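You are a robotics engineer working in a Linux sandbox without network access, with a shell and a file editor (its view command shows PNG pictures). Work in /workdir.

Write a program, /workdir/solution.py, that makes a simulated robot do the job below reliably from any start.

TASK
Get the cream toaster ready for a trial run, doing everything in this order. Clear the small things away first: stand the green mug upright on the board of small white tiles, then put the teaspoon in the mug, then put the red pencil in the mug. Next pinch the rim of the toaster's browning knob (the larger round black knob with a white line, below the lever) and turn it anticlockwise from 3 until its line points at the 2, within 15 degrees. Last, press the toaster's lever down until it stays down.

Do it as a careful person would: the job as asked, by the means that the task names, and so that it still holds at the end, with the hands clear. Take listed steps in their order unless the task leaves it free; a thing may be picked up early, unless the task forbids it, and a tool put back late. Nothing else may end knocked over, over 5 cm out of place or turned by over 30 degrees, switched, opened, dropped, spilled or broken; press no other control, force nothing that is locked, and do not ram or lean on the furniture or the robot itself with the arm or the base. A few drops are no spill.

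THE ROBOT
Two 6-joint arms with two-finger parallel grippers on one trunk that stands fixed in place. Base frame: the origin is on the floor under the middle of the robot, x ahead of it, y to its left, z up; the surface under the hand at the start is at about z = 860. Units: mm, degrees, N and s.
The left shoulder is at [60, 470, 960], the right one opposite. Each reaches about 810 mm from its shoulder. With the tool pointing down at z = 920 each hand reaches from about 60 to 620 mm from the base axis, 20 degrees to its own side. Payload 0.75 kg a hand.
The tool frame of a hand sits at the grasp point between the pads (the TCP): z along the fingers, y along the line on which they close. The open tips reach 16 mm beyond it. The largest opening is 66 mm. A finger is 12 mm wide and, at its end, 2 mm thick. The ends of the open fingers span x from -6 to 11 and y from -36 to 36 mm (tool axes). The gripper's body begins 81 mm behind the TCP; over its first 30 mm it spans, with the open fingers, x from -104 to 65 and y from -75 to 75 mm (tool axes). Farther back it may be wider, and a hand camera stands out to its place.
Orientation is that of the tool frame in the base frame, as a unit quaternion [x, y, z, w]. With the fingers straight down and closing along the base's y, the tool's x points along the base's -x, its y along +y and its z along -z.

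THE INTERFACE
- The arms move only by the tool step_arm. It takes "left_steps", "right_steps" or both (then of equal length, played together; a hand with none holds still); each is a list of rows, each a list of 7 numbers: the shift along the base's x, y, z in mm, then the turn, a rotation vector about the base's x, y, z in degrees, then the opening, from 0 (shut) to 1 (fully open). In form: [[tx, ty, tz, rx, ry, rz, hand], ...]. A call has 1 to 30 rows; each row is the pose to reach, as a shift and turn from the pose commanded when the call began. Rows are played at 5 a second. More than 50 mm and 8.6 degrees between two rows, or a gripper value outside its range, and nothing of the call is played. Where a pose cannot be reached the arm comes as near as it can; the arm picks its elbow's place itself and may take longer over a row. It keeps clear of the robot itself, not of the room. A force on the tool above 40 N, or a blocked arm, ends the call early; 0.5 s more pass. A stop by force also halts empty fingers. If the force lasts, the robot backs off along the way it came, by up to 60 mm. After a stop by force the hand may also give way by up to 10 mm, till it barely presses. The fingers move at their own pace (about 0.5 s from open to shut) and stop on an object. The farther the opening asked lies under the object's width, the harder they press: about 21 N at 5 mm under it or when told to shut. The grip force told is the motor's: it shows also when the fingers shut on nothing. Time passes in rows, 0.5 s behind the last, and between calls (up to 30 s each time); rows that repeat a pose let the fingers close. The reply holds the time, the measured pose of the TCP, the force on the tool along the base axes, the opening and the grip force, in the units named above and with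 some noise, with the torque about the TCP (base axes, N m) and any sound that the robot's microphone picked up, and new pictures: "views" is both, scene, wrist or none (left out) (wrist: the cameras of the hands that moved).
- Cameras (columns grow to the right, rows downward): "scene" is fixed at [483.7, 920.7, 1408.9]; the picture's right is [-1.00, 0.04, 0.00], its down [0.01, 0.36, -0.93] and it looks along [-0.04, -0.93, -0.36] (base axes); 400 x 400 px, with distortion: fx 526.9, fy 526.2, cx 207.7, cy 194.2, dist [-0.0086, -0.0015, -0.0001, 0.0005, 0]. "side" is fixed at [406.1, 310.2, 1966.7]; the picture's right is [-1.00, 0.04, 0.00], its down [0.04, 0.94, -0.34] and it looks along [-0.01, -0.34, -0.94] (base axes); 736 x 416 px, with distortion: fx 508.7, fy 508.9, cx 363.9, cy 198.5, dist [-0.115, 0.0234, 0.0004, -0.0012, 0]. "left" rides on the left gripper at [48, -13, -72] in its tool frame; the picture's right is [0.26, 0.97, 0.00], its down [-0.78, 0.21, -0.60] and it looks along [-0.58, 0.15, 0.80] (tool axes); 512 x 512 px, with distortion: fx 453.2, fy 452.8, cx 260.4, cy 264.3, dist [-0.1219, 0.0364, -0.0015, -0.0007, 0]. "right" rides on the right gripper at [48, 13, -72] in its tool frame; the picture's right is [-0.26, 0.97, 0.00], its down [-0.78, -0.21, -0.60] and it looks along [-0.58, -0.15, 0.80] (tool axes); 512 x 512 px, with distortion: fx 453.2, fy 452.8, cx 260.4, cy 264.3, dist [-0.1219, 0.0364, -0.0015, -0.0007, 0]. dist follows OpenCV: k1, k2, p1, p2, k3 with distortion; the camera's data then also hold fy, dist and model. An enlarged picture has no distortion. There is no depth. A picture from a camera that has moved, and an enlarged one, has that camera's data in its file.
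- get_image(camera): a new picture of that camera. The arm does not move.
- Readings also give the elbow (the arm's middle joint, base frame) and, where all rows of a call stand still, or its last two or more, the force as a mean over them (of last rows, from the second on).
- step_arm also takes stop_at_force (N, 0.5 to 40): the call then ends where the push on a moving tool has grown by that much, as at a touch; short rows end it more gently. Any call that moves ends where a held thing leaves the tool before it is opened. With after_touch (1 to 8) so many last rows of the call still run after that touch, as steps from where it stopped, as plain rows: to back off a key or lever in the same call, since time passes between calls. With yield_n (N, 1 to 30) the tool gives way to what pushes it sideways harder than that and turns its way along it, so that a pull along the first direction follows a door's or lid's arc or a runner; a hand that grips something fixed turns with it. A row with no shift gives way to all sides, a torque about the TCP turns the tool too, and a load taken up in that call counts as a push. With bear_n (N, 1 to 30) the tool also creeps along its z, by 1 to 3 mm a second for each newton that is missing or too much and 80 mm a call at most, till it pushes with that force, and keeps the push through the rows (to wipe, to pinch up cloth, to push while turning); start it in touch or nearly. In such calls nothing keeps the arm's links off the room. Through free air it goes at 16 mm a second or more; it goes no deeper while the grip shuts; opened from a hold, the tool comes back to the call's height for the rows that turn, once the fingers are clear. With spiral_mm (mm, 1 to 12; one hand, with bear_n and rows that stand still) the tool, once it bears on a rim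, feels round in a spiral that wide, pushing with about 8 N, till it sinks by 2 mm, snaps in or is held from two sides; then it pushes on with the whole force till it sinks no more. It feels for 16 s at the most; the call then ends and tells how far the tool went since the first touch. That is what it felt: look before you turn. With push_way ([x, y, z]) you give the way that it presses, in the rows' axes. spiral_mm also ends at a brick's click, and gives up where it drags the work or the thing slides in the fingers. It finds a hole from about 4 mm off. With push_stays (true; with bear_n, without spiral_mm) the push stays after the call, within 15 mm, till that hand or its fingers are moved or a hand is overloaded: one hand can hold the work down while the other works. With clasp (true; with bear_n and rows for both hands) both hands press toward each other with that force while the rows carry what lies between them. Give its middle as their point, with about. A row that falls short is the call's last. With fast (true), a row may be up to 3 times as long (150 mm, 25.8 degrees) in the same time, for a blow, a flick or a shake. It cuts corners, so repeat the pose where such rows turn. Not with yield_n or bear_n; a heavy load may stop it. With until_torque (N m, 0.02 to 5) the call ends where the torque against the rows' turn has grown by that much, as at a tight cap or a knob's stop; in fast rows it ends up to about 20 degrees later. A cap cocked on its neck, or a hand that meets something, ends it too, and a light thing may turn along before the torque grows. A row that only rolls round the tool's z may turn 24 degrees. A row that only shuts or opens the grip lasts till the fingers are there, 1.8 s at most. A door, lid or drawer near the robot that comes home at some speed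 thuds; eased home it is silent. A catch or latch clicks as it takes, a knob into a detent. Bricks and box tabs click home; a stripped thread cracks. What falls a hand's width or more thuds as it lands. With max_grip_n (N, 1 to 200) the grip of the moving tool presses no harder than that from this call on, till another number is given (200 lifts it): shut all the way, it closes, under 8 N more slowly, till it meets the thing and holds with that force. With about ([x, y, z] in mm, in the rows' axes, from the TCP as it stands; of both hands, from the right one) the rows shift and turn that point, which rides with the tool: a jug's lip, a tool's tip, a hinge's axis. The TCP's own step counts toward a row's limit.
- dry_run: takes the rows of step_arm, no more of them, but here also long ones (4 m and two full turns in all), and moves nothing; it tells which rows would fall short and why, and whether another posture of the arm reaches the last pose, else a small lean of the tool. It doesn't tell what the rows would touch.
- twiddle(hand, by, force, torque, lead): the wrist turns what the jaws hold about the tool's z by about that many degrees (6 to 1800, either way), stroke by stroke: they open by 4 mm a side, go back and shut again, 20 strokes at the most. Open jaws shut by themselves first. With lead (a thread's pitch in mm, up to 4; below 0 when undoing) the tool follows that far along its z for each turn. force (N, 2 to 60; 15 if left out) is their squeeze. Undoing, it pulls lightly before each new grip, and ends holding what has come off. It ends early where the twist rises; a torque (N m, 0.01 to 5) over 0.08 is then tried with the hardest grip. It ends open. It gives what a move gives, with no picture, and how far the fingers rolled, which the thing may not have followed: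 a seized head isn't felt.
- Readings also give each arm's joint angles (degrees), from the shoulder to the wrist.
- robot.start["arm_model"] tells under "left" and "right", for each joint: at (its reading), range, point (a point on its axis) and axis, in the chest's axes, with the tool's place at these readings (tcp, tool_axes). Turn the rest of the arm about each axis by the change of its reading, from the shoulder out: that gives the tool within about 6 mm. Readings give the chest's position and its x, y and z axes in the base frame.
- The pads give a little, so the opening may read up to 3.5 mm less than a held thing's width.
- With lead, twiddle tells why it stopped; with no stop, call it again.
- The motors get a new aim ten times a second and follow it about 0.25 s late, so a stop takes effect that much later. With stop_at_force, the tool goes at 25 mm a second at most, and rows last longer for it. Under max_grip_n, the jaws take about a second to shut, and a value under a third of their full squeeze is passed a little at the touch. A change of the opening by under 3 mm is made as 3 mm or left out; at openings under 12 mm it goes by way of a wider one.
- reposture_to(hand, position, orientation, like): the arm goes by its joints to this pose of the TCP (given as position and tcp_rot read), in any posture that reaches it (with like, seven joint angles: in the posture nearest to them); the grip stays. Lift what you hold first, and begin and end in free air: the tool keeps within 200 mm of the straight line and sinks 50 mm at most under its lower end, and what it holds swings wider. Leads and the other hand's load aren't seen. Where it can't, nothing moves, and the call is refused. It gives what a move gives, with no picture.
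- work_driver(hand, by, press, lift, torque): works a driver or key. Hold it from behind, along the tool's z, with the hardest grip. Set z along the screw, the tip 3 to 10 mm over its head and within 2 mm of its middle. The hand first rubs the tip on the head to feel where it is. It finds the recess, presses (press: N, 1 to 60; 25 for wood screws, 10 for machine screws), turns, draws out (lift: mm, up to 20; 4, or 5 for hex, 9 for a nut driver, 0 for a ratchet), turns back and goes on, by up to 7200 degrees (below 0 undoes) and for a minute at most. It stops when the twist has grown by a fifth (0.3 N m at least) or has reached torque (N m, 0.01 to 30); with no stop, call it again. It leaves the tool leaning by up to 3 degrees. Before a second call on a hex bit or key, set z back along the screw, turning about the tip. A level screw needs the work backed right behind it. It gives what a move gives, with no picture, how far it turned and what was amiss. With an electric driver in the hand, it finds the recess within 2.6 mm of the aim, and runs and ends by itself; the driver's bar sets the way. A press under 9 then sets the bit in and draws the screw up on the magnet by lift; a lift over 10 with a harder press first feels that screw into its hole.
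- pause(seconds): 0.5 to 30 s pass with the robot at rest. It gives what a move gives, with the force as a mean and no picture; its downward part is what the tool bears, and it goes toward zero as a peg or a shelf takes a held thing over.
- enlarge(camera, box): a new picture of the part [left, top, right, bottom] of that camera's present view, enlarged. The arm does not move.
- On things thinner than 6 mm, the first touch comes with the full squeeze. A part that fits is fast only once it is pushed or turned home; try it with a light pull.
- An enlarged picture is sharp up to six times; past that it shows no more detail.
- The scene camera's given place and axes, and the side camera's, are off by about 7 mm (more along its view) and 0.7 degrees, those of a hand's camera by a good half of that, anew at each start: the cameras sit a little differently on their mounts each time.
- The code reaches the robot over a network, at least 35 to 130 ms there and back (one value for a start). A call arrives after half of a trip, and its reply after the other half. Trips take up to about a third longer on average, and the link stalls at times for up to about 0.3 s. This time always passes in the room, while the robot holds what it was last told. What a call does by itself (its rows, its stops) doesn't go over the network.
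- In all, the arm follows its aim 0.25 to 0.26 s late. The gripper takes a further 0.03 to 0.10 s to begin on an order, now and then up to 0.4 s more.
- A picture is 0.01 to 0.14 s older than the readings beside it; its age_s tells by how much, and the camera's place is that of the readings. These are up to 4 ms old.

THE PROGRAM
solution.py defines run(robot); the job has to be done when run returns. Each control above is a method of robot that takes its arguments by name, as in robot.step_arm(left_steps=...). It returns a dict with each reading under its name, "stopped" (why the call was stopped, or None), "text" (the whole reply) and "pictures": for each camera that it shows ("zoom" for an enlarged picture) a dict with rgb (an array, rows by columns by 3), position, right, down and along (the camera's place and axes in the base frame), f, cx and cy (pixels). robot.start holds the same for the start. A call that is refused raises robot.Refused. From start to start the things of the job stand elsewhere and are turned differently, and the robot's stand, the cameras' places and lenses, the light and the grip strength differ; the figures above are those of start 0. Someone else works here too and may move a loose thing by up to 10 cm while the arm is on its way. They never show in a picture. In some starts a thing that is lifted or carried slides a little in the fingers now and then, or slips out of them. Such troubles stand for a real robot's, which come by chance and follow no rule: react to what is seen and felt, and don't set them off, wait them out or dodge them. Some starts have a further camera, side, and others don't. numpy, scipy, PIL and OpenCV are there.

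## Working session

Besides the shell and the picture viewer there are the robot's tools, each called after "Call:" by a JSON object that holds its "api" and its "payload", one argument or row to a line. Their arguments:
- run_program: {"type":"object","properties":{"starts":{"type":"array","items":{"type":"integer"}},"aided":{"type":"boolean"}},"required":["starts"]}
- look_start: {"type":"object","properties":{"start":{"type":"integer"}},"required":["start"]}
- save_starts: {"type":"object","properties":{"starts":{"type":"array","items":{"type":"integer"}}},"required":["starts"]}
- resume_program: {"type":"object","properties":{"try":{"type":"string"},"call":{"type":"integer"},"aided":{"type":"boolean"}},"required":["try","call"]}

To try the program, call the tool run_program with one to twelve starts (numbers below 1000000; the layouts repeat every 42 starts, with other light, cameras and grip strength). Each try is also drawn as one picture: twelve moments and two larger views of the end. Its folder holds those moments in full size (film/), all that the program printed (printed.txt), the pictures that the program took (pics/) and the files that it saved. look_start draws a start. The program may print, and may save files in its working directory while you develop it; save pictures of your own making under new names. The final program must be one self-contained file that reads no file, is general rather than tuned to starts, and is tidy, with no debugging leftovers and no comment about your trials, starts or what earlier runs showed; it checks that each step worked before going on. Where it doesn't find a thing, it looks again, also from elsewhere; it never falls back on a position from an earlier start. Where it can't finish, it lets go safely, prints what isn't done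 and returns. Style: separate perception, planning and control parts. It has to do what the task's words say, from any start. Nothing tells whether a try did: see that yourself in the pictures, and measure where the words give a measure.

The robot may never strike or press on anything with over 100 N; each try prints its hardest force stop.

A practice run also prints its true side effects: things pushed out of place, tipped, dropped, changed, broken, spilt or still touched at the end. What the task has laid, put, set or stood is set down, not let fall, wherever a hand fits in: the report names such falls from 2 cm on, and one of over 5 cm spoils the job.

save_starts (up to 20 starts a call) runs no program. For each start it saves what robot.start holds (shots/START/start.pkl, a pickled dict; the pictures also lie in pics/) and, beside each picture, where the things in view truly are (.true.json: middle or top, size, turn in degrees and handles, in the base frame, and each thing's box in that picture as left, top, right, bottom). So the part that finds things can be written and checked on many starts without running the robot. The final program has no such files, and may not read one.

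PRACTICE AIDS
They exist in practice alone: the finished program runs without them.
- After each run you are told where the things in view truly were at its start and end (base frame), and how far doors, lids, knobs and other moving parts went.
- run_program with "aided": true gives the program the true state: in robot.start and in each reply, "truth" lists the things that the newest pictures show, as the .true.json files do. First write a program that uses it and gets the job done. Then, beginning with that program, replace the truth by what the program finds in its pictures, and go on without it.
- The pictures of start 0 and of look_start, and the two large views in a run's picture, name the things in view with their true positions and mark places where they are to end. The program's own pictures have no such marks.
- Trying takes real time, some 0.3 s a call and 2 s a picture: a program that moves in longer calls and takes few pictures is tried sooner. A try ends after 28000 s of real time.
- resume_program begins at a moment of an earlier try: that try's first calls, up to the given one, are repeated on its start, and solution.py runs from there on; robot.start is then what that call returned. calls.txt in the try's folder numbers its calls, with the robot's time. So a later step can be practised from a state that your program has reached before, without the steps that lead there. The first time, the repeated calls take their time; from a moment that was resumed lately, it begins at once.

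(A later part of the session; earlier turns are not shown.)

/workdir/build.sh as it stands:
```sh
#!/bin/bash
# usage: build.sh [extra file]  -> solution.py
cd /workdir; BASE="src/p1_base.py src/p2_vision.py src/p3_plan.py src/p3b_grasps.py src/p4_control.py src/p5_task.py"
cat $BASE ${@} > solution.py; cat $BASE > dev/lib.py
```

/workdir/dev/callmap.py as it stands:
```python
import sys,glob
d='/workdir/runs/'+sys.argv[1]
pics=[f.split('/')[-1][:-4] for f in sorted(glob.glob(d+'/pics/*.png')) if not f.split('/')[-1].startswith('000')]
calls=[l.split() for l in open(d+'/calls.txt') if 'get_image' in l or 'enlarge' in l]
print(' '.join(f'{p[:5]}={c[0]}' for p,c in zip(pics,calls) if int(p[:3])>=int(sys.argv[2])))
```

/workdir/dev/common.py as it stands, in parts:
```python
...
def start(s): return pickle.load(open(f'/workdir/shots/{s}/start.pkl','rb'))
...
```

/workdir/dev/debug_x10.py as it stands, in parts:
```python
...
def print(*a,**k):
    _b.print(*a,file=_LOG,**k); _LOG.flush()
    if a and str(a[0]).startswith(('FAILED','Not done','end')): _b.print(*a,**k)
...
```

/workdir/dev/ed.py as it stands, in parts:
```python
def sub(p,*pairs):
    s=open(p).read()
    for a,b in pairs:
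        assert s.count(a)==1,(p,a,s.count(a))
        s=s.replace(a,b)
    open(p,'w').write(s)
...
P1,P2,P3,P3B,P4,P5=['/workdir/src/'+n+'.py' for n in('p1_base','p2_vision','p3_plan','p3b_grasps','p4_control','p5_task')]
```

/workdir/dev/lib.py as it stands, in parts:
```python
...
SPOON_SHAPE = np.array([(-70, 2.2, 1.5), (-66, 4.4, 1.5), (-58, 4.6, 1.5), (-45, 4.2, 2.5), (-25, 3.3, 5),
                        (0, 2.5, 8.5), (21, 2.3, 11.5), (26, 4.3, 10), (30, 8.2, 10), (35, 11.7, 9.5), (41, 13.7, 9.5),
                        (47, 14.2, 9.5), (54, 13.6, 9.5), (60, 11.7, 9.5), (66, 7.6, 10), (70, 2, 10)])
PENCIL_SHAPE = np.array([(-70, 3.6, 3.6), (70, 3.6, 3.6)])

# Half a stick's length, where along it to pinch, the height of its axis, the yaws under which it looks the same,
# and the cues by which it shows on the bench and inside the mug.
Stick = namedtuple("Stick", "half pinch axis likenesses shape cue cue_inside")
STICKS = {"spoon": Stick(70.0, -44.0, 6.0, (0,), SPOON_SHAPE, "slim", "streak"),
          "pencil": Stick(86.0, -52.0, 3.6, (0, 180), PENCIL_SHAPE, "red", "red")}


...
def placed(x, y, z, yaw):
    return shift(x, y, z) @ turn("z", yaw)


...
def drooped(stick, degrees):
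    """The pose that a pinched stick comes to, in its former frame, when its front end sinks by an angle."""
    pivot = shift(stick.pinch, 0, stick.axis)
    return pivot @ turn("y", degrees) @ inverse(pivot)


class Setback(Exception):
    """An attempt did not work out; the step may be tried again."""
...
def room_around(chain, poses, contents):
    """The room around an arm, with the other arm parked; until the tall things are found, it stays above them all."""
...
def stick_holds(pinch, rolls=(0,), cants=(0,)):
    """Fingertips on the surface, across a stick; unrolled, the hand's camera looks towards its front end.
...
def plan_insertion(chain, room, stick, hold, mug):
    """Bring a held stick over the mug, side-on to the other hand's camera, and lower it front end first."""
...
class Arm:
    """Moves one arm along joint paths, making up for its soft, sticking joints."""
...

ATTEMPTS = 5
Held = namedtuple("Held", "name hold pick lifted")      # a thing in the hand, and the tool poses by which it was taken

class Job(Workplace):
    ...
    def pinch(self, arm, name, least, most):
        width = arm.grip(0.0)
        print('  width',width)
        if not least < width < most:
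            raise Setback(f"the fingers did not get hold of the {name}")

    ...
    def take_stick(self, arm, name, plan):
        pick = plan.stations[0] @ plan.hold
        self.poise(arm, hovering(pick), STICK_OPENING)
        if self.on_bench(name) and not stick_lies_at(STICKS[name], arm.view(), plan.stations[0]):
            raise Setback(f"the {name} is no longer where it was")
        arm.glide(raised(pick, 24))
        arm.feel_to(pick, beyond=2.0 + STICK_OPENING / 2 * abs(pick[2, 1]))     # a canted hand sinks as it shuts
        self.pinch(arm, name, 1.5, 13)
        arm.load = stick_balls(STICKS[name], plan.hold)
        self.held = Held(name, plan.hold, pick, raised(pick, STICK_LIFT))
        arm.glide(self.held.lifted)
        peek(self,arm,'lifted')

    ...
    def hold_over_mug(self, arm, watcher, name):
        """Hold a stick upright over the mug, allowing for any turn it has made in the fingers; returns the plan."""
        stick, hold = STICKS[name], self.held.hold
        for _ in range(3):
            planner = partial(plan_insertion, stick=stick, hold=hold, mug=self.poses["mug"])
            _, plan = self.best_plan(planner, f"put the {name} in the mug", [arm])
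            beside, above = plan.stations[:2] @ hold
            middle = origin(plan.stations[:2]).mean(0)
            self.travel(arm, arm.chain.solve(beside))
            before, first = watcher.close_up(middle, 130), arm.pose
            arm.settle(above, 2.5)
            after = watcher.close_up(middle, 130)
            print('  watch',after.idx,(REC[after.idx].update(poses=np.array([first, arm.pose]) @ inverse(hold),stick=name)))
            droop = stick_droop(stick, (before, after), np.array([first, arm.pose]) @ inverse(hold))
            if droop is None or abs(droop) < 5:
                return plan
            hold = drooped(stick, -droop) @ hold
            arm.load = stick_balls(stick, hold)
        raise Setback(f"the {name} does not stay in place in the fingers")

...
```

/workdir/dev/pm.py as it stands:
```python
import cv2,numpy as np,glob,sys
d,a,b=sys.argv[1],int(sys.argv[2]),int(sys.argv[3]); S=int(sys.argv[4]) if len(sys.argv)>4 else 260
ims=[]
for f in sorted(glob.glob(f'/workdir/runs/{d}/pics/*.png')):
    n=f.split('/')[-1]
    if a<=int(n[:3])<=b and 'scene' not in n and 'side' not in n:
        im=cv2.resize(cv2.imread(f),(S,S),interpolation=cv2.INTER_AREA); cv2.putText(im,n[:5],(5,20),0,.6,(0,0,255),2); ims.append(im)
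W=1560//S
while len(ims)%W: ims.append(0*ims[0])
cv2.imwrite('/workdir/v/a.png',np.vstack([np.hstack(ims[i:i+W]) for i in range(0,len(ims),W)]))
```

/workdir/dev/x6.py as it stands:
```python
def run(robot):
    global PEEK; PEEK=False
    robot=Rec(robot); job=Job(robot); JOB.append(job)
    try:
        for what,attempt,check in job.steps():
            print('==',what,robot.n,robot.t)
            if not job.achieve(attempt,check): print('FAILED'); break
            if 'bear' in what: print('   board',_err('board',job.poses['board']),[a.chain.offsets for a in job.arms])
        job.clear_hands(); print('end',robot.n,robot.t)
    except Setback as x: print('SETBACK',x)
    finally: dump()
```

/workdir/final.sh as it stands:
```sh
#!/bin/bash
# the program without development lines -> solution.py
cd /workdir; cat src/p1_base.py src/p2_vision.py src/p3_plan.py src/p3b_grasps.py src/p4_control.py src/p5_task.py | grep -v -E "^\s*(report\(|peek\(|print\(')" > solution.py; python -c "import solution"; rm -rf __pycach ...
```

Call:
{"api": "resume_program", "payload": {
  "try": "051_start172",
  "call": 236,
  "aided": true
}}

```text
start 172: the program ran to its end; ended at 528 s after 2 calls; force stops 0; side effects: teaspoon is still touched; picture: runs/056_start172/film.png
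truly, at the start (base frame, mm): mug middle [604.0, 103.0, 907.0], turned -111.0 degrees; tile sample board middle [420.0, 236.0, 871.0], turned -90.0 degrees; teaspoon middle [366.0, -41.0, 867.0], turned 27.0 degrees; pencil middle [361.0, -242.0, 864.0], turned -164.0 degrees; toaster browning dial middle [551.0, -94.0, 898.0], turned to 100.0 degrees (shut 0.0, open 250.0); toaster lever middle [661.0, -64.0, 986.0], slid to -0.0 (shut 0.0, open 76.0); marked panel middle [420.0, 526.0, 875.0], turned -90.0 degrees; MDF panel middle [420.0, 816.0, 875.0], turned -90.0 degrees; toaster cancel button middle [555.0, -34.0, 898.0], slid to -0.0 (shut 0.0, open 2.0)
truly, at the end (base frame, mm): mug middle [399.0, 238.0, 930.0], turned 173.0 degrees; tile sample board middle [420.0, 236.0, 871.0], turned -90.0 degrees; teaspoon middle [428.0, 71.0, 928.0], turned -138.0 degrees; pencil middle [361.0, -242.0, 864.0], turned -164.0 degrees; toaster browning dial middle [551.0, -94.0, 898.0], turned to 100.0 degrees (shut 0.0, open 250.0); toaster lever middle [661.0, -64.0, 986.0], slid to -0.0 (shut 0.0, open 76.0); toaster cancel button middle [555.0, -34.0, 898.0], slid to -0.0 (shut 0.0, open 2.0); grout sponge middle [620.0, 236.0, 876.0]; toaster middle [692.0, -64.0, 955.0], turned -90.0 degrees
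truly, parts that move: toaster browning dial turns from 0 (shut) to 250 (open) degrees: 100 at the start, 100 to 100 on the way, 100 at the end; toaster lever slides from 0 (shut) to 76 (open) mm: -0 at the start, -0 to -0 on the way, -0 at the end; toaster cancel button slides from 0 (shut) to 2 (open) mm: -0 at the start, -0 to -0 on the way, -0 at the end
[{'name': 'teaspoon', 'centre': [430.0, 71.0, 876.0], 'size': [140.0, 29.0, 14.0], 'yaw': -138.0, 'tilt': 93, 'foot_top_z': [859.0, 893.0], 'handles': [[445.0, 83.0, 876.0]]}]
[{'name': 'teaspoon', 'centre': [428.0, 71.0, 928.0], 'size': [140.0, 29.0, 14.0], 'yaw': -138.0, 'tilt': 91, 'foot_top_z': [911.0, 944.0], 'handles': [[443.0, 83.0, 928.0]]}] 0.0 None
```

```bash
cd /workdir && ./final.sh && ls runs/056_start172/pics | tail -8; python - <<'EOF'
import cv2,glob,numpy as np
f=sorted(glob.glob('/workdir/runs/056_start172/pics/*left.png'))[-2:]
print(f)
cv2.imwrite('/workdir/v/a.png',np.hstack([cv2.imread(x) for x in f]))
EOF
```

```text
1844 solution.py
283_left.json
283_left.png
284_left.json
284_left.png
['/workdir/runs/056_start172/pics/283_left.png', '/workdir/runs/056_start172/pics/284_left.png']
```

View /workdir/v/a.png

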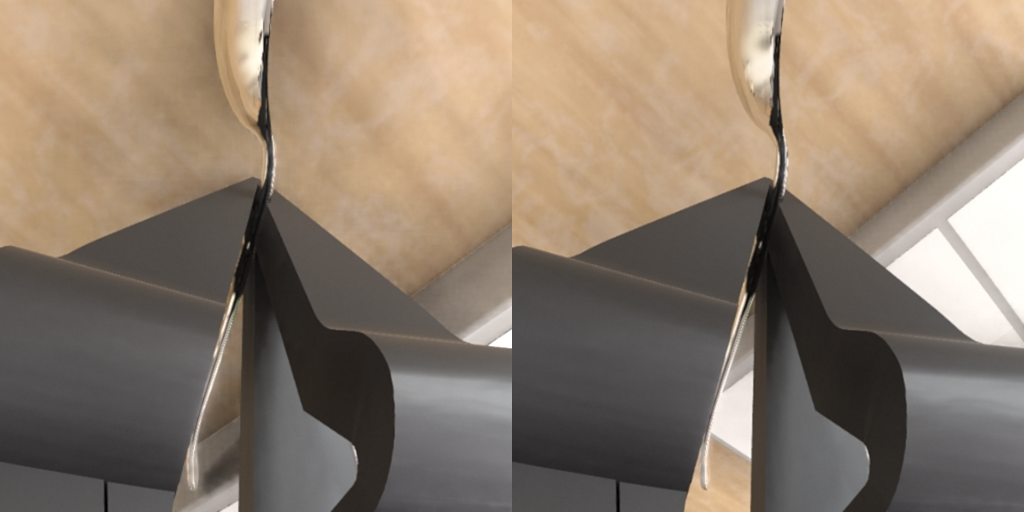

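```bash
cd /workdir && sed -n 295,345p src/p2_vision.py; sed -n 160,172p src/p1_base.py; sed -n '/^class Block/,/^def plan_line/p' src/p3_plan.py | head -130; cat runs/051_start173/printed.txt runs/051_start175/printed.txt; ls runs/051_start17[235]/pics | grep -E "zoom.png|runs"
```

```text
def stick_lies_at(stick, view, pose):
    """Whether the part of a stick that is in view shows at about a pose."""
    along = np.arange(stick.shape[0, 0] + 6, stick.shape[-1, 0] - 5, 2)
    spine = np.c_[along, 0 * along, np.interp(along, stick.shape[:, 0], stick.shape[:, 2])]
    aside, yaw = grid(np.arange(-8, 8.1, 1), np.arange(-6, 6.1, 2)).T
    points = carry(pose @ placed(0, aside, 0, yaw), spine)
    return (view.sample(view.cues[stick.cue], points).sum(1) / np.maximum(view.shows(points).sum(1), 8)).max() > 0.5


def stick_droop(stick, views, poses):
    """By how much a held stick has turned in the fingers; None if it does not show.

    It is told from what differs between two views from one place, given the pose it is thought to have in each.
    """
    before, after = (np.log(cv2.GaussianBlur(view.rgb, (0, 0), 1.5) + 15) for view in views)
    exposure = np.median(after - before, (0, 1))
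    views[1].cues["change"] = ramp(np.abs(after - before - exposure).max(-1), 0.03, 0.15)
    along = np.arange(stick.pinch + 20, stick.shape[-1, 0], 3)
    half, height = (np.interp(along, stick.shape[:, 0], stick.shape[:, column]) for column in (1, 2))
    spine = np.c_[along, 0 * along, height - 0.4 * np.maximum(half - 4, 0)]      # a bowl hangs under its edge
    flank = np.outer(0.6 * half + 6.5, (0, 0, 1))
    pattern = [("change", 1.0, spine), ("change", -1.0, np.vstack([spine - flank, spine + flank]))]
    droop, slide, aside = grid(np.arange(-30, 31), (-8, 0, 8), np.arange(-30, 31)).T
    candidates = shift(slide, 0, aside) @ drooped(stick, droop)
    fits = np.minimum(*[scores(views[1], pattern, pose @ candidates, 1.0) for pose in poses])
    print('   droop',droop[fits.argmax()],'slide',slide[fits.argmax()],'aside',aside[fits.argmax()],'fit %.2f'%fits.max(),'at0 %.2f'%fits[np.abs(droop)<4].max())
    return np.average(droop, weights=fits > 0.95 * fits.max()) if fits.max() > 0.3 else None


def stick_inside(view, mug, cue):
    """How clearly a line of some cue leads from the mug's floor up to its rim."""
    floor = rings((0, 10, 19, 27), [MUG_FLOOR + 4], 16)[:, None, None]
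    lines = floor + (rings([32], [MUG_HEIGHT], 90)[:, None] - floor) * np.linspace(0, 1, 24)[:, None]
    points = carry(mug, lines.reshape(-1, 24, 3))
    rays = points - view.eye
    entries = view.eye + rays * (mug[2, 3] + MUG_HEIGHT - view.eye[2]) / rays[..., 2:]
    open_to_view = (norm(entries[..., :2] - origin(mug)[:2]) < 31) & view.shows(points)
    spacing = norm(entries[:, -1] - entries[:, 0]) / 23
    covered = (view.sample(view.cues[cue], points) * open_to_view).sum(1) * spacing
    return (covered / np.maximum(open_to_view.sum(1) * spacing, 30)).max()


def bare(view, points):
    """Whether points on the bench show plain wood."""
    colours = [view.sample(view.cues[cue], points) for cue in ("grey", "green", "red")]
    return view.shows(points) & (np.max(colours, 0) < 0.6)


# ------------------------------------------------------------------------------------------ toaster

def disc(depths, aside, radii):


def ramp(values, zero, one):
    return np.clip((values - zero) / (one - zero), 0.0, 1.0)


def drooped(stick, degrees):
    """The pose that a pinched stick comes to, in its former frame, when its front end sinks by an angle."""
    pivot = shift(stick.pinch, 0, stick.axis)
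    return pivot @ turn("y", degrees) @ inverse(pivot)


class Setback(Exception):
class Block:
    """An upright box with rounded corners, from the bench up to a height; with no sides left, a cylinder."""

    def __init__(self, pose, half, top, rounding=0.0):
        self.to_local, self.half, self.top, self.rounding = inverse(pose), np.array(half) - rounding, top, rounding

    def distance(self, points):
        beyond = np.abs(carry(self.to_local, points)[..., :2]) - self.half
        aside = norm(np.maximum(beyond, 0)) + np.minimum(beyond.max(-1), 0) - self.rounding
        above = points[..., 2] - self.top
        return np.hypot(np.maximum(aside, 0), np.maximum(above, 0)) + np.minimum(np.maximum(aside, above), 0)


class Room:
    """What an arm has to keep clear of: named blocks, and a floor that lies above the low things."""

    def __init__(self, blocks, floor):
        self.blocks, self.floor = blocks, floor

    def without(self, *names, floor=None):
        return Room({name: block for name, block in self.blocks.items() if name not in names}, floor or self.floor)

    def distance(self, points):
        return np.min([block.distance(points) for block in self.blocks.values()], 0)

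    def clearance(self, chain, joints, opening, load=(), reaching=False):
        """Least distance to anything; when reaching, the fingers and their load may go below the floor."""
        centres, radii, low = chain.balls(joints, opening, load)
        gaps = np.where(low & reaching, np.inf, centres[..., 2] - self.floor)
        gaps[..., :UPPER_ARM_BALLS] = np.inf
        from_column = norm(centres[..., ARM_BALLS:, :2] - origin(chain.shoulder)[:2]) - 90
        gaps[..., ARM_BALLS:] = np.minimum(gaps[..., ARM_BALLS:], from_column)
        return (np.minimum(gaps, self.distance(centres)) - radii).min(-1)

    def hides(self, eyes, points):
        """For each eye and each of a thing's points, whether a block other than that thing's own lies between them."""
        lines = points[:, None] + (eyes[:, None, None] - points[:, None]) * np.linspace(0.08, 0.8, 10)[:, None]
        others = [block for block in self.blocks.values() if block.distance(points.mean(0)[None])[0] > 0]
        return np.any([block.distance(lines).min(-1) < 5 for block in others], 0)


def room_around(chain, poses, contents):
    """The room around an arm, with the other arm parked; until the tall things are found, it stays above them all."""
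    idle = shift(60, 470 * chain.sign) @ turn("z", -chain.sign * PARKED[0])
    blocks = {"arm": Block(idle @ shift(80), (230, 95), 2000, 80)}
    if "board" in poses:
        blocks["board"] = Block(poses["board"], BOARD_HALF, BENCH + BOARD_HEIGHT)
    if "toaster" in poses:
        blocks["toaster"] = Block(poses["toaster"] @ shift(*TOASTER_MIDDLE), TOASTER_HALF, BENCH + TOASTER_HEIGHT, 30)
        blocks["knobs"] = Block(poses["toaster"] @ shift(2, 28), (7, 40), BENCH + KNOB_HEIGHT + KNOB_RADIUS)
        blocks["lever"] = Block(poses["toaster"] @ shift(0, LEVER_ASIDE), (-LEVER_FRONT, 17), BENCH + LEVER_TOP)
    if "mug" in poses:
        rim = poses["mug"][2, 3] + MUG_HEIGHT
        blocks["mug"] = Block(poses["mug"], (MUG_RADIUS,) * 2, rim, MUG_RADIUS)
        blocks["handle"] = Block(poses["mug"] @ shift(55), (MUG_HANDLE - 55, 7), rim - 8)
        if contents:
            jutting = 1.8 * max(STICKS[name].half for name in contents) - MUG_HEIGHT
            radius = MUG_RADIUS + jutting / 2
            blocks["contents"] = Block(poses["mug"], (radius, radius), rim + jutting, radius)
    unknown = TOASTER_HEIGHT if "toaster" not in poses else BOARD_HEIGHT + MUG_HEIGHT if "mug" not in poses else CLUTTER
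    return Room(blocks, BENCH + unknown)


def plan_route(chain, room, start, goal, opening, load=(), margin=18.0):
    """Corners of a path through joint space that keeps clear of the room."""
    if np.isnan(goal).any():
        raise Setback("the goal is out of the arm's reach")
    ends = room.clearance(chain, np.array([start, goal]), opening, load)

    def clear(corners):
        path = np.vstack([np.linspace(a, b, 2 + int(effort(a, b) / 2.5)) for a, b in zip(corners, corners[1:])])
        needed = np.minimum(margin, np.minimum(ends[0] + effort(start, path), ends[1] + effort(goal, path)) - 4)
        return (room.clearance(chain, path, opening, load) >= needed).all()

    if clear([start, goal]):
        return np.array([start, goal])
    rng = np.random.default_rng(0)
    for shares, spread in (([0.5], 12), ([0.5], 25), ([0.1, 0.9], 15), ([0.1, 0.9], 30)):
        middles = start + np.array(shares)[:, None] * (goal - start)
        vias = middles + rng.normal((0, -spread / 2, 0, 0, 0, 0), spread, (300, len(shares), 6))
        vias = vias[within_limits(vias).all(1)]
        vias = vias[(room.clearance(chain, vias, opening, load) > margin).all(1)]
        routes = [np.vstack([start, via, goal]) for via in vias]
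        for route in sorted(routes, key=lambda route: effort(route[:-1], route[1:]).sum())[:60]:
            if clear(route):
                return route
    raise Setback("no free path for the arm")


def plan_line(chain, start, end, pitch=8.0):
Setback: the left arm reports: stopped in row 6 (left hand): the held thing left the tool; the commanded pose is now the measured one.
Setback: the fingers did not get hold of the spoon.
Setback: the fingers did not get hold of the spoon.
The toaster is ready.
Setback: the fingers did not get hold of the spoon.
Setback: no hand can reach to put the spoon in the mug.
Setback: the left arm reports: stopped in row 6 (left hand): the held thing left the tool; the commanded pose is now the measured one.
The toaster is ready.
runs/051_start172/pics:
240_zoom.png
242_zoom.png
runs/051_start173/pics:
172_zoom.png
175_zoom.png
238_zoom.png
241_zoom.png
runs/051_start175/pics:
176_zoom.png
178_zoom.png
261_zoom.png
263_zoom.png
```

```bash
cd /workdir && cat > dev/t_droop.py <<'EOF'
import sys; sys.path.insert(0,'/workdir'); sys.path.insert(0,'/workdir/dev')
from lib import *
import pickle,glob
st=pickle.load(open(sorted(glob.glob('/workdir/shots/*/start.pkl'))[0],'rb'))
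class R: start=st
arms=[Arm(R,s) for s in('left','right')]
for mug,board in((placed(418,236,882,173),placed(420,236,882,-90)),):
  poses=dict(board=board,mug=mug,toaster=placed(551,-94,860,0))
  for arm in arms:
    room=room_around(arm.chain,poses,set())
    for name in('spoon','pencil'):
      s=STICKS[name]; holds,_=stick_holds(s.pinch)
      print(arm.side,name,'droop',list(range(-30,31,10)))
      for t,h in zip(range(-40,41,10),holds):
        print('  tilt',t,[round(plan_insertion(arm.chain,room,s,drooped(s,-d)@h,mug).cost,0) for d in range(-30,31,10)])
EOF
./build.sh; python dev/t_droop.py | sed 's/np.float64//g'; ./final.sh
python - <<'EOF'
import cv2,numpy as np
f=['172/pics/240_zoom','172/pics/242_zoom','175/pics/176_zoom','175/pics/178_zoom']
cv2.imwrite('/workdir/v/a.png',np.hstack([cv2.resize(cv2.imread('/workdir/runs/051_start'+x+'.png'),(390,390),interpolation=cv2.INTER_AREA) for x in f]))
EOF
```

```text
left spoon droop [-30, -20, -10, 0, 10, 20, 30]
  tilt -40 [(18.0), (15.0), (14.0), (13.0), (13.0), (13.0), (14.0)]
  tilt -30 [(25.0), (18.0), (15.0), (14.0), (14.0), (14.0), (14.0)]
  tilt -20 [(inf), (26.0), (18.0), (15.0), (15.0), (14.0), (14.0)]
  tilt -10 [(inf), (inf), (28.0), (19.0), (16.0), (15.0), (15.0)]
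  tilt 0 [(inf), (inf), (inf), (30.0), (20.0), (17.0), (16.0)]
  tilt 10 [(inf), (inf), (inf), (inf), (32.0), (21.0), (17.0)]
  tilt 20 [(inf), (inf), (inf), (inf), (inf), (33.0), (21.0)]
  tilt 30 [(inf), (inf), (inf), (inf), (inf), (inf), (33.0)]
  tilt 40 [(inf), (inf), (inf), (inf), (inf), (inf), (inf)]
left pencil droop [-30, -20, -10, 0, 10, 20, 30]
  tilt -40 [(10.0), (9.0), (8.0), (8.0), (8.0), (9.0), (10.0)]
  tilt -30 [(12.0), (10.0), (9.0), (8.0), (8.0), (8.0), (9.0)]
  tilt -20 [(18.0), (12.0), (10.0), (9.0), (9.0), (9.0), (8.0)]
  tilt -10 [(34.0), (19.0), (12.0), (10.0), (9.0), (9.0), (9.0)]
  tilt 0 [(inf), (35.0), (19.0), (12.0), (10.0), (9.0), (9.0)]
  tilt 10 [(inf), (inf), (36.0), (19.0), (12.0), (10.0), (9.0)]
  tilt 20 [(inf), (inf), (inf), (37.0), (18.0), (12.0), (10.0)]
  tilt 30 [(inf), (inf), (inf), (inf), (37.0), (18.0), (12.0)]
  tilt 40 [(inf), (inf), (inf), (inf), (inf), (36.0), (18.0)]
right spoon droop [-30, -20, -10, 0, 10, 20, 30]
  tilt -40 [(inf), (inf), (56.0), (284.0), (inf), (inf), (inf)]
  tilt -30 [(inf), (inf), (inf), (58.0), (313.0), (inf), (inf)]
  tilt -20 [(inf), (inf), (inf), (inf), (61.0), (inf), (inf)]
  tilt -10 [(inf), (inf), (inf), (inf), (inf), (64.0), (inf)]
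  tilt 0 [(inf), (inf), (inf), (inf), (inf), (inf), (68.0)]
  tilt 10 [(inf), (inf), (inf), (inf), (inf), (inf), (inf)]
  tilt 20 [(inf), (inf), (inf), (inf), (inf), (inf), (inf)]
  tilt 30 [(inf), (inf), (inf), (inf), (inf), (inf), (inf)]
  tilt 40 [(inf), (inf), (inf), (inf), (inf), (inf), (inf)]
right pencil droop [-30, -20, -10, 0, 10, 20, 30]
  tilt -40 [(76.0), (42.0), (41.0), (242.0), (inf), (inf), (inf)]
  tilt -30 [(232.0), (83.0), (42.0), (42.0), (267.0), (inf), (inf)]
  tilt -20 [(inf), (258.0), (92.0), (42.0), (43.0), (295.0), (inf)]
  tilt -10 [(inf), (inf), (291.0), (102.0), (42.0), (45.0), (322.0)]
  tilt 0 [(inf), (inf), (inf), (329.0), (113.0), (44.0), (46.0)]
  tilt 10 [(inf), (inf), (inf), (inf), (289.0), (99.0), (45.0)]
  tilt 20 [(inf), (inf), (inf), (inf), (inf), (257.0), (88.0)]
  tilt 30 [(inf), (inf), (inf), (inf), (inf), (inf), (232.0)]
  tilt 40 [(inf), (inf), (inf), (inf), (inf), (inf), (inf)]
1844 solution.py
```

View /workdir/v/a.png

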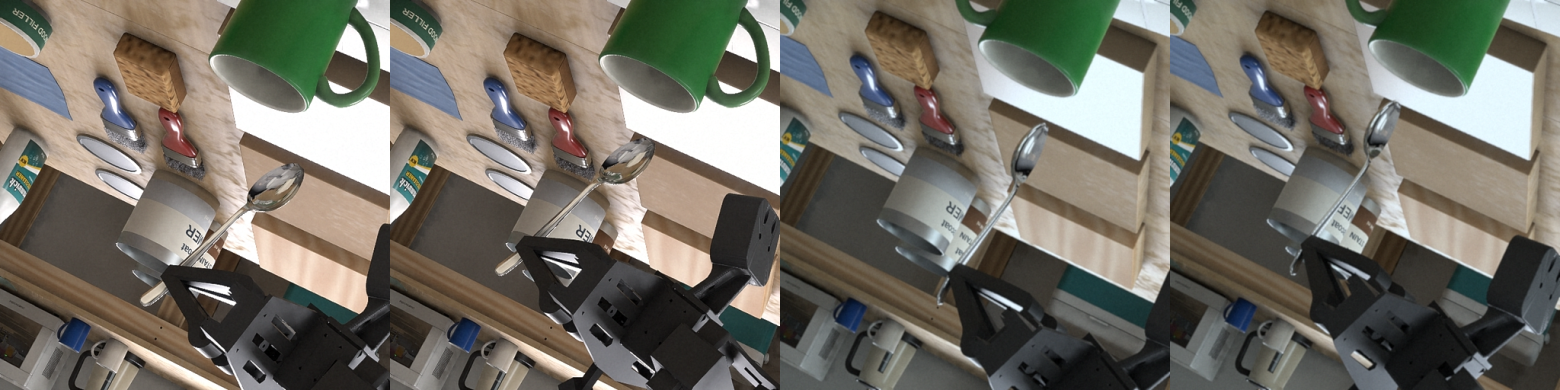

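```bash
cd /workdir && cp -r src dev/src_v1 && cat dev/ed.py && python - <<'EOF'
import sys; sys.path.insert(0,'dev')
from ed import *
sub(P1,'''# Half a stick's length, where along it to pinch, the height of its axis, the yaws under which it looks the same,
# and the cues by which it shows on the bench and inside the mug.
Stick = namedtuple("Stick", "half pinch axis likenesses shape cue cue_inside")
STICKS = {"spoon": Stick(70.0, -44.0, 6.0, (0,), SPOON_SHAPE, "slim", "streak"),
          "pencil": Stick(86.0, -52.0, 3.6, (0, 180), PENCIL_SHAPE, "red", "red")}
''','''# Half a stick's length, where along it to pinch, the height of its axis, whether it is so flat that on edge it leaves
# no gap between the pads, the yaws under which it looks the same, and the cues by which it shows on the bench and
# inside the mug.
Stick = namedtuple("Stick", "half pinch axis flat likenesses shape cue cue_inside")
STICKS = {"spoon": Stick(70.0, -44.0, 6.0, True, (0,), SPOON_SHAPE, "slim", "streak"),
          "pencil": Stick(86.0, -52.0, 3.6, False, (0, 180), PENCIL_SHAPE, "red", "red")}
''')
sub(P5,'''ATTEMPTS = 5
''','''ATTEMPTS = 8
NO_GAP = 1.5                # an opening under this does not tell whether the fingers hold anything
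''')
sub(P5,'''        self.pinch(arm, name, 1.5, 13)
''','''        self.pinch(arm, name, -np.inf if STICKS[name].flat else NO_GAP, 13)
''')
sub(P5,'''            if droop is None or abs(droop) < 5:
''','''            if droop is None and arm.width < NO_GAP:
                raise Setback(f"the {name} does not show in the fingers")
            if droop is None or abs(droop) < 5:
''')
EOF
diff -r src dev/src_v1; sed -i 's/global PEEK; PEEK=False/global PEEK; PEEK=True/' dev/x6.py; ./build.sh dev/rec.py dev/x6.py; cat dev/sum.sh
```

```text
def sub(p,*pairs):
    s=open(p).read()
    for a,b in pairs:
        assert s.count(a)==1,(p,a,s.count(a))
        s=s.replace(a,b)
    open(p,'w').write(s)
def between(p,a,b,new):
    s=open(p).read(); i=s.index(a); j=s.index(b,i) if b else len(s)
    open(p,'w').write(s[:i]+new+s[j:])
P1,P2,P3,P3B,P4,P5=['/workdir/src/'+n+'.py' for n in('p1_base','p2_vision','p3_plan','p3b_grasps','p4_control','p5_task')]
#!/bin/bash
# events of runs: sum.sh 017
for d in /workdir/runs/$1_start*; do echo "## $(basename $d)"; grep -e "!!" -e MOVED -e SLIP -e Setback -e FAILED -e "^end" -e SETBACK -e "^  inside" -e "peek down" -e "knob [0-9N]" -e "see board" $d/log.txt | sed -e 's/step_arm stopped in //; s/the force on the tool passed its limit.*/FORCE/; s/the held thing left the tool.*/SLIP/; s/  */ /g; s/ F \[[^]]*\]//; s/peek //; s/\.0\b//g' | grep -v -e "MOVED spoon.*tilt [0-9][0-9]" | sed -e "s, hands.*,,; s,v[0-9]*[lr]* ,,; s, d[0-9]* el.*,," | cut -c1-170 | tr '\n' ';'; echo; doneTraceback (most recent call last):
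  File "<stdin>", line 3, in <module>
  File "/workdir/dev/ed.py", line 3, in sub
    for a,b in pairs:
        ^^^
ValueError: too many values to unpack (expected 2)
```

Call:
{"api": "run_program", "payload": {
  "starts": [172,173,175],
  "aided": true
}}

```text
start 172: the program ran to its end; ended at 509 s after 245 calls; force stops 0; side effects: none; picture: runs/057_start172/film.png
truly, at the start (base frame, mm): mug middle [604.0, 103.0, 907.0], turned -111.0 degrees; tile sample board middle [420.0, 236.0, 871.0], turned -90.0 degrees; teaspoon middle [366.0, -41.0, 867.0], turned 27.0 degrees; pencil middle [361.0, -242.0, 864.0], turned -164.0 degrees; toaster browning dial middle [551.0, -94.0, 898.0], turned to 100.0 degrees (shut 0.0, open 250.0); toaster lever middle [661.0, -64.0, 986.0], slid to -0.0 (shut 0.0, open 76.0); marked panel middle [420.0, 526.0, 875.0], turned -90.0 degrees; MDF panel middle [420.0, 816.0, 875.0], turned -90.0 degrees; toaster cancel button middle [555.0, -34.0, 898.0], slid to -0.0 (shut 0.0, open 2.0)
truly, at the end (base frame, mm): mug middle [399.0, 236.0, 930.0], turned 174.0 degrees; tile sample board middle [420.0, 236.0, 871.0], turned -90.0 degrees; teaspoon middle [436.0, 241.0, 953.0], turned -157.0 degrees; pencil middle [436.0, 230.0, 960.0], turned -171.0 degrees; toaster browning dial middle [551.0, -94.0, 898.0], turned to 50.4 degrees (shut 0.0, open 250.0); toaster lever middle [661.0, -64.0, 911.0], slid to 75.4 (shut 0.0, open 76.0); marked panel middle [420.0, 526.0, 875.0], turned -90.0 degrees; MDF panel middle [420.0, 816.0, 875.0], turned -90.0 degrees
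truly, parts that move: toaster browning dial turns from 0 (shut) to 250 (open) degrees: 100 at the start, 50.4 to 100 on the way, 50.4 at the end; toaster lever slides from 0 (shut) to 76 (open) mm: -0 at the start, -0 to 75.4 on the way, 75.4 at the end; toaster cancel button slides from 0 (shut) to 2 (open) mm: -0 at the start, -0 to -0 on the way, -0 at the end; vacuum lifter plunger slides from 0 (shut) to 20 (open) mm: -0 at the start, -0 to -0 on the way, -0 at the end; vacuum release button slides from 0 (shut) to 4 (open) mm: -0 at the start, -0 to -0 on the way, -0 at the end
end 245 509.2

start 173: the program ran to its end; ended at 608 s after 304 calls; force stops 0; side effects: none; picture: runs/057_start173/film.png
truly, at the start (base frame, mm): mug middle [752.0, 201.0, 907.0], turned -81.0 degrees; tile sample board middle [433.0, 341.0, 871.0], turned -96.0 degrees; teaspoon middle [436.0, 68.0, 867.0], turned 20.0 degrees; pencil middle [448.0, -98.0, 864.0], turned 15.0 degrees; toaster browning dial middle [602.0, 4.0, 898.0], turned to 100.0 degrees (shut 0.0, open 250.0); toaster lever middle [711.0, 34.0, 986.0], slid to -0.0 (shut 0.0, open 76.0); toaster cancel button middle [605.0, 64.0, 898.0], slid to -0.0 (shut 0.0, open 2.0)
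truly, at the end (base frame, mm): mug middle [452.0, 337.0, 930.0], turned -38.0 degrees; tile sample board middle [433.0, 341.0, 871.0], turned -96.0 degrees; teaspoon middle [460.0, 358.0, 955.0], turned -150.0 degrees; pencil middle [452.0, 362.0, 961.0], turned 38.0 degrees; toaster browning dial middle [603.0, 2.0, 898.0], turned to 50.4 degrees (shut 0.0, open 250.0); toaster lever middle [712.0, 33.0, 911.0], slid to 75.4 (shut 0.0, open 76.0); marked panel middle [470.0, 624.0, 875.0], turned -90.0 degrees
truly, parts that move: toaster browning dial turns from 0 (shut) to 250 (open) degrees: 100 at the start, 45.8 to 100 on the way, 50.4 at the end; toaster lever slides from 0 (shut) to 76 (open) mm: -0 at the start, -0 to 75.6 on the way, 75.4 at the end; toaster cancel button slides from 0 (shut) to 2 (open) mm: -0 at the start, -0 to -0 on the way, -0 at the end; vacuum lifter plunger slides from 0 (shut) to 20 (open) mm: -0 at the start, -0 to -0 on the way, -0 at the end; vacuum release button slides from 0 (shut) to 4 (open) mm: -0 at the start, -0 to -0 on the way, -0 at the end
end 304 608.2

start 175: the program ran to its end; ended at 569 s after 267 calls; force stops 0; side effects: none; picture: runs/057_start175/film.png
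truly, at the start (base frame, mm): mug middle [672.0, 126.0, 907.0], turned -83.0 degrees; tile sample board middle [430.0, 264.0, 871.0], turned 8.0 degrees; teaspoon middle [517.0, 38.0, 867.0], turned 66.0 degrees; pencil middle [469.0, -91.0, 864.0], turned 7.0 degrees; toaster browning dial middle [601.0, -79.0, 898.0], turned to 100.0 degrees (shut 0.0, open 250.0); toaster lever middle [711.0, -49.0, 986.0], slid to -0.0 (shut 0.0, open 76.0); toaster cancel button middle [605.0, -19.0, 898.0], slid to -0.0 (shut 0.0, open 2.0)
truly, at the end (base frame, mm): mug middle [448.0, 256.0, 930.0], turned -19.0 degrees; tile sample board middle [430.0, 264.0, 871.0], turned 8.0 degrees; teaspoon middle [453.0, 274.0, 955.0], turned -151.0 degrees; pencil middle [452.0, 260.0, 962.0], turned 15.0 degrees; toaster browning dial middle [601.0, -80.0, 898.0], turned to 49.8 degrees (shut 0.0, open 250.0); toaster lever middle [710.0, -50.0, 911.0], slid to 75.4 (shut 0.0, open 76.0); marked panel middle [470.0, 541.0, 875.0], turned -90.0 degrees; MDF panel middle [470.0, 831.0, 875.0], turned -90.0 degrees
truly, parts that move: toaster browning dial turns from 0 (shut) to 250 (open) degrees: 100 at the start, 49.6 to 101.2 on the way, 49.8 at the end; toaster lever slides from 0 (shut) to 76 (open) mm: -0 at the start, -0 to 76 on the way, 75.4 at the end; toaster cancel button slides from 0 (shut) to 2 (open) mm: -0 at the start, -0 to -0 on the way, -0 at the end; vacuum lifter plunger slides from 0 (shut) to 20 (open) mm: -0 at the start, -0 to -0 on the way, -0 at the end; vacuum release button slides from 0 (shut) to 4 (open) mm: -0 at the start, -0 to -0 on the way, -0 at the end
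end 267 569.4
```

```bash
cd /workdir && for s in 172 173 175; do echo "## $s"; sed -n '/== putting the spoon/,/== putting the pencil/p' runs/057_start$s/log.txt | grep -E "plan|width|peek lifted|peek above|droop|Setback|SLIP|inside spoon" | cut -c1-150; done
python - <<'EOF'
import sys; sys.path.insert(0,'dev')
from ed import *
sub(P1,('''# Half a stick's length, where along it to pinch, the height of its axis, the yaws under which it looks the same,
# and the cues by which it shows on the bench and inside the mug.
Stick = namedtuple("Stick", "half pinch axis likenesses shape cue cue_inside")
STICKS = {"spoon": Stick(70.0, -44.0, 6.0, (0,), SPOON_SHAPE, "slim", "streak"),
          "pencil": Stick(86.0, -52.0, 3.6, (0, 180), PENCIL_SHAPE, "red", "red")}
''','''# Half a stick's length, where along it to pinch, the height of its axis, whether it is so flat that on edge it leaves
# no gap between the pads, the yaws under which it looks the same, and the cues by which it shows on the bench and
# inside the mug.
Stick = namedtuple("Stick", "half pinch axis flat likenesses shape cue cue_inside")
STICKS = {"spoon": Stick(70.0, -44.0, 6.0, True, (0,), SPOON_SHAPE, "slim", "streak"),
          "pencil": Stick(86.0, -52.0, 3.6, False, (0, 180), PENCIL_SHAPE, "red", "red")}
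'''))
sub(P5,('''ATTEMPTS = 5
''','''ATTEMPTS = 8
NO_GAP = 1.5                # an opening under this does not tell whether the fingers hold anything
'''),('''        self.pinch(arm, name, 1.5, 13)
''','''        self.pinch(arm, name, -np.inf if STICKS[name].flat else NO_GAP, 13)
'''),('''            if droop is None or abs(droop) < 5:
''','''            if droop is None and arm.width < NO_GAP:
                raise Setback(f"the {name} does not show in the fingers")
            if droop is None or abs(droop) < 5:
'''))
EOF
diff -r src dev/src_v1 | head -40
```

```text
## 172
  plan shift the spoon right 44 tilt 10 lean 0 [  59.   26.   89.   -6.   56. -145.]
  plan shift the spoon right 44 tilt 10 lean 0 [  59.   26.   89.   -6.   56. -145.]
  width 7.7
   peek lifted v25 w 7.7 F [-1.  0. -9.] inhand [-3.2  1.2 -0.9] z [927.0, 943.0] tilt 1
  plan put the spoon in the mug left 27 tilt 20 lean 0 [ 62.  40.  68. -12.  56.  37.]
  width 7.7
   peek lifted v28 w 7.7 F [ -2.   2. -10.] inhand [ 1.2 -2.9 -0.7] z [926.0, 942.0] tilt 1
  plan put the spoon in the mug left 15 tilt 20 lean 85 [ 65.  -3. 101. -66.  82. -85.]
   droop 3.0 slide -8.0 aside 1.0 fit 0.80 at0 0.80
   peek above v32 w 7.7 F [-1. -1.  4.] inhand [ 3.2  3.2 -0.2] z [1008.0, 1148.0] tilt 85
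  inside spoon 0.85 True
## 173
  plan put the spoon in the mug left 27 tilt 20 lean 0 [ 59.  37.  72. -21.  68.  86.]
  width 7.6
   SLIP spoon [388.9, 52.2, 935.9] [('mug', [452.0, 337.0, 930.0], 0), ('teaspoon', [430.0, 68.0, 867.0], 5), ('pencil', [448.0, -98.0, 864.0], 0)]
Setback: the left arm reports: stopped in row 7 (left hand): the held thing left the tool; the commanded pose is now the measured one.
  plan put the spoon in the mug left 26 tilt 20 lean 0 [ 59.  36.  74. -21.  67.  85.]
  width 7.9
   peek lifted v31 w 7.9 F [-1.  1. -9.] inhand [ 0.4 -3.2  0.2] z [928.0, 945.0] tilt 6
  plan put the spoon in the mug left 16 tilt 20 lean 85 [ 51. -12. 111. -66.  78. -85.]
   droop 6.0 slide 0.0 aside 2.0 fit 0.59 at0 0.57
   peek above v35 w 7.9 F [-2. -2.  5.] inhand [2.6 4.4 3. ] z [1007.0, 1147.0] tilt 89
  inside spoon 1.0 True
## 175
  plan shift the spoon left 126 tilt 28 lean 0 [ 43.  48.  52.  16.  55. -81.]
  plan shift the spoon left 126 tilt 28 lean 0 [ 43.  48.  52.  16.  55. -81.]
Setback: the spoon is no longer where it was.
  plan shift the spoon left 92 tilt 22 lean 0 [ 39.  45.  58. -17.  62. 113.]
  plan shift the spoon left 92 tilt 22 lean 0 [ 39.  45.  58. -17.  62. 113.]
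  width 4.4
   peek lifted v28 w 4.4 F [-6.  4. -8.] inhand [-1.6  4.1 -6.7] z [935.0, 952.0] tilt 4
  plan put the spoon in the mug left 30 tilt 20 lean 0 [ 44.  45.  58. -19.  70.  70.]
  width 8.0
   peek lifted v31 w 8.0 F [-2.  2. -8.] inhand [ 1.3  3.4 -0.4] z [931.0, 946.0] tilt 0
  plan put the spoon in the mug left 15 tilt 20 lean 85 [ 59.  -5. 104. -66.  77. -86.]
   droop 5.0 slide 0.0 aside -5.0 fit 0.83 at0 0.81
   peek above v35 w 8.1 F [  8. -10.   0.] inhand [-0.1 -2.8  1.1] z [1005.0, 1145.0] tilt 88
  inside spoon 0.88 True
diff -r src/p1_base.py dev/src_v1/p1_base.py
59,64c59,63
< # Half a stick's length, where along it to pinch, the height of its axis, whether it is so flat that on edge it leaves
< # no gap between the pads, the yaws under which it looks the same, and the cues by which it shows on the bench and
< # inside the mug.
< Stick = namedtuple("Stick", "half pinch axis flat likenesses shape cue cue_inside")
< STICKS = {"spoon": Stick(70.0, -44.0, 6.0, True, (0,), SPOON_SHAPE, "slim", "streak"),
<           "pencil": Stick(86.0, -52.0, 3.6, False, (0, 180), PENCIL_SHAPE, "red", "red")}
---
> # Half a stick's length, where along it to pinch, the height of its axis, the yaws under which it looks the same,
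> # and the cues by which it shows on the bench and inside the mug.
> Stick = namedtuple("Stick", "half pinch axis likenesses shape cue cue_inside")
> STICKS = {"spoon": Stick(70.0, -44.0, 6.0, (0,), SPOON_SHAPE, "slim", "streak"),
>           "pencil": Stick(86.0, -52.0, 3.6, (0, 180), PENCIL_SHAPE, "red", "red")}
diff -r src/p5_task.py dev/src_v1/p5_task.py
231,232c231
< ATTEMPTS = 8
< NO_GAP = 1.5                # an opening under this does not tell whether the fingers hold anything
---
> ATTEMPTS = 5
331c330
<         self.pinch(arm, name, -np.inf if STICKS[name].flat else NO_GAP, 13)
---
>         self.pinch(arm, name, 1.5, 13)
387,388d385
<             if droop is None and arm.width < NO_GAP:
<                 raise Setback(f"the {name} does not show in the fingers")
```

```bash
cd /workdir && python dev/callmap.py 051_start173 90; sed -n '100,150p' runs/051_start173/calls.txt | awk '{printf "%s:%s:%s ", $1,$2,substr($4,1,1)}'; echo; grep -n "offsets\b\|\.mount" src/p*.py | cut -c1-160 | head -20; python dev/pm.py 051_start173 100 172 260
```

```text
091_l=69 093_l=71 095_l=73 101_l=78 116_l=91 120_l=95 133_l=106 135_l=108 140_l=113 152_l=124 161_l=132 172_z=142 175_z=145 176_s=146 183_l=153 186_l=155 187_s=156 189_l=158 195_r=163 200_r=168 221_r=187 228_l=193 238_z=202 241_z=205 242_s=206 249_l=213 251_l=215 269_l=231 271_l=233 289_l=250 318_l=278
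100:239.0:s 101:240.3:s 102:241.7:s 103:243.7:s 104:247.5:s 105:248.9:s 106:248.9:g 107:251.3:s 108:251.4:g 109:253.2:s 110:255.7:s 111:257.1:s 112:258.1:s 113:258.2:g 114:259.8:s 115:261.4:s 116:262.4:s 117:263.3:s 118:264.6:s 119:266.0:s 120:267.4:s 121:269.3:s 122:273.3:s 123:274.7:s 124:274.7:g 125:276.5:s 126:280.3:s 127:281.7:s 128:282.6:s 129:283.6:s 130:284.6:s 131:285.6:s 132:285.6:g 133:287.3:s 134:288.9:s 135:289.8:s 136:290.8:s 137:291.8:s 138:293.1:s 139:295.3:s 140:301.9:s 141:304.3:s 142:304.4:e 143:305.6:s 144:306.6:s 145:306.6:e 146:306.9:g 147:308.8:s 148:311.8:s 149:314.0:s 150:316.2:s 
src/p2_vision.py:190:        offsets = np.arange(-reach - 0.6, reach + 0.61, 0.2)
src/p2_vision.py:191:        lines = carry(board, points[:, None] + normals[:, None] * offsets[:, None])
src/p2_vision.py:195:        rating = np.minimum(fall, 0.06 * white) * np.exp(-(offsets[3:-3] / reach) ** 2) if reach > 3 else fall
src/p2_vision.py:424:    """Fit each arm's joint offsets and camera mount, and the board's pose, to sightings of the board.
src/p2_vision.py:448:        chain.offsets, chain.mount = errors[:6], chain.nominal_mount @ from_step(errors[6:])
src/p3_plan.py:30:        self.nominal_mount = self.mount = mount
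src/p3_plan.py:31:        self.offsets = np.zeros(6)
src/p3_plan.py:211:    joints = chain.solve(cameras @ inverse(chain.mount))
src/p3_plan.py:218:    centres = carry(inverse(chain.mount), balls[:, :3])
src/p3_plan.py:230:    rays = carry(inverse(chain.forward(joints) @ chain.mount), [point])[:, 0]
src/p3_plan.py:239:        cameras = chain.forward(joints + errors[:6]) @ chain.mount @ from_step(errors[6:12])
src/p4_control.py:73:        return self.readings + self.chain.offsets
src/p4_control.py:86:        return View(snapshot(self.robot, self.side), self.pose @ self.chain.mount, self.tints, fingers)
src/p4_control.py:90:        lens, camera = self.robot.start["pictures"][self.side], self.pose @ self.chain.mount
src/p4_control.py:141:                previous, asked = aims[-1], joints - self.chain.offsets - self._lag(joints, push) + self.lean
```

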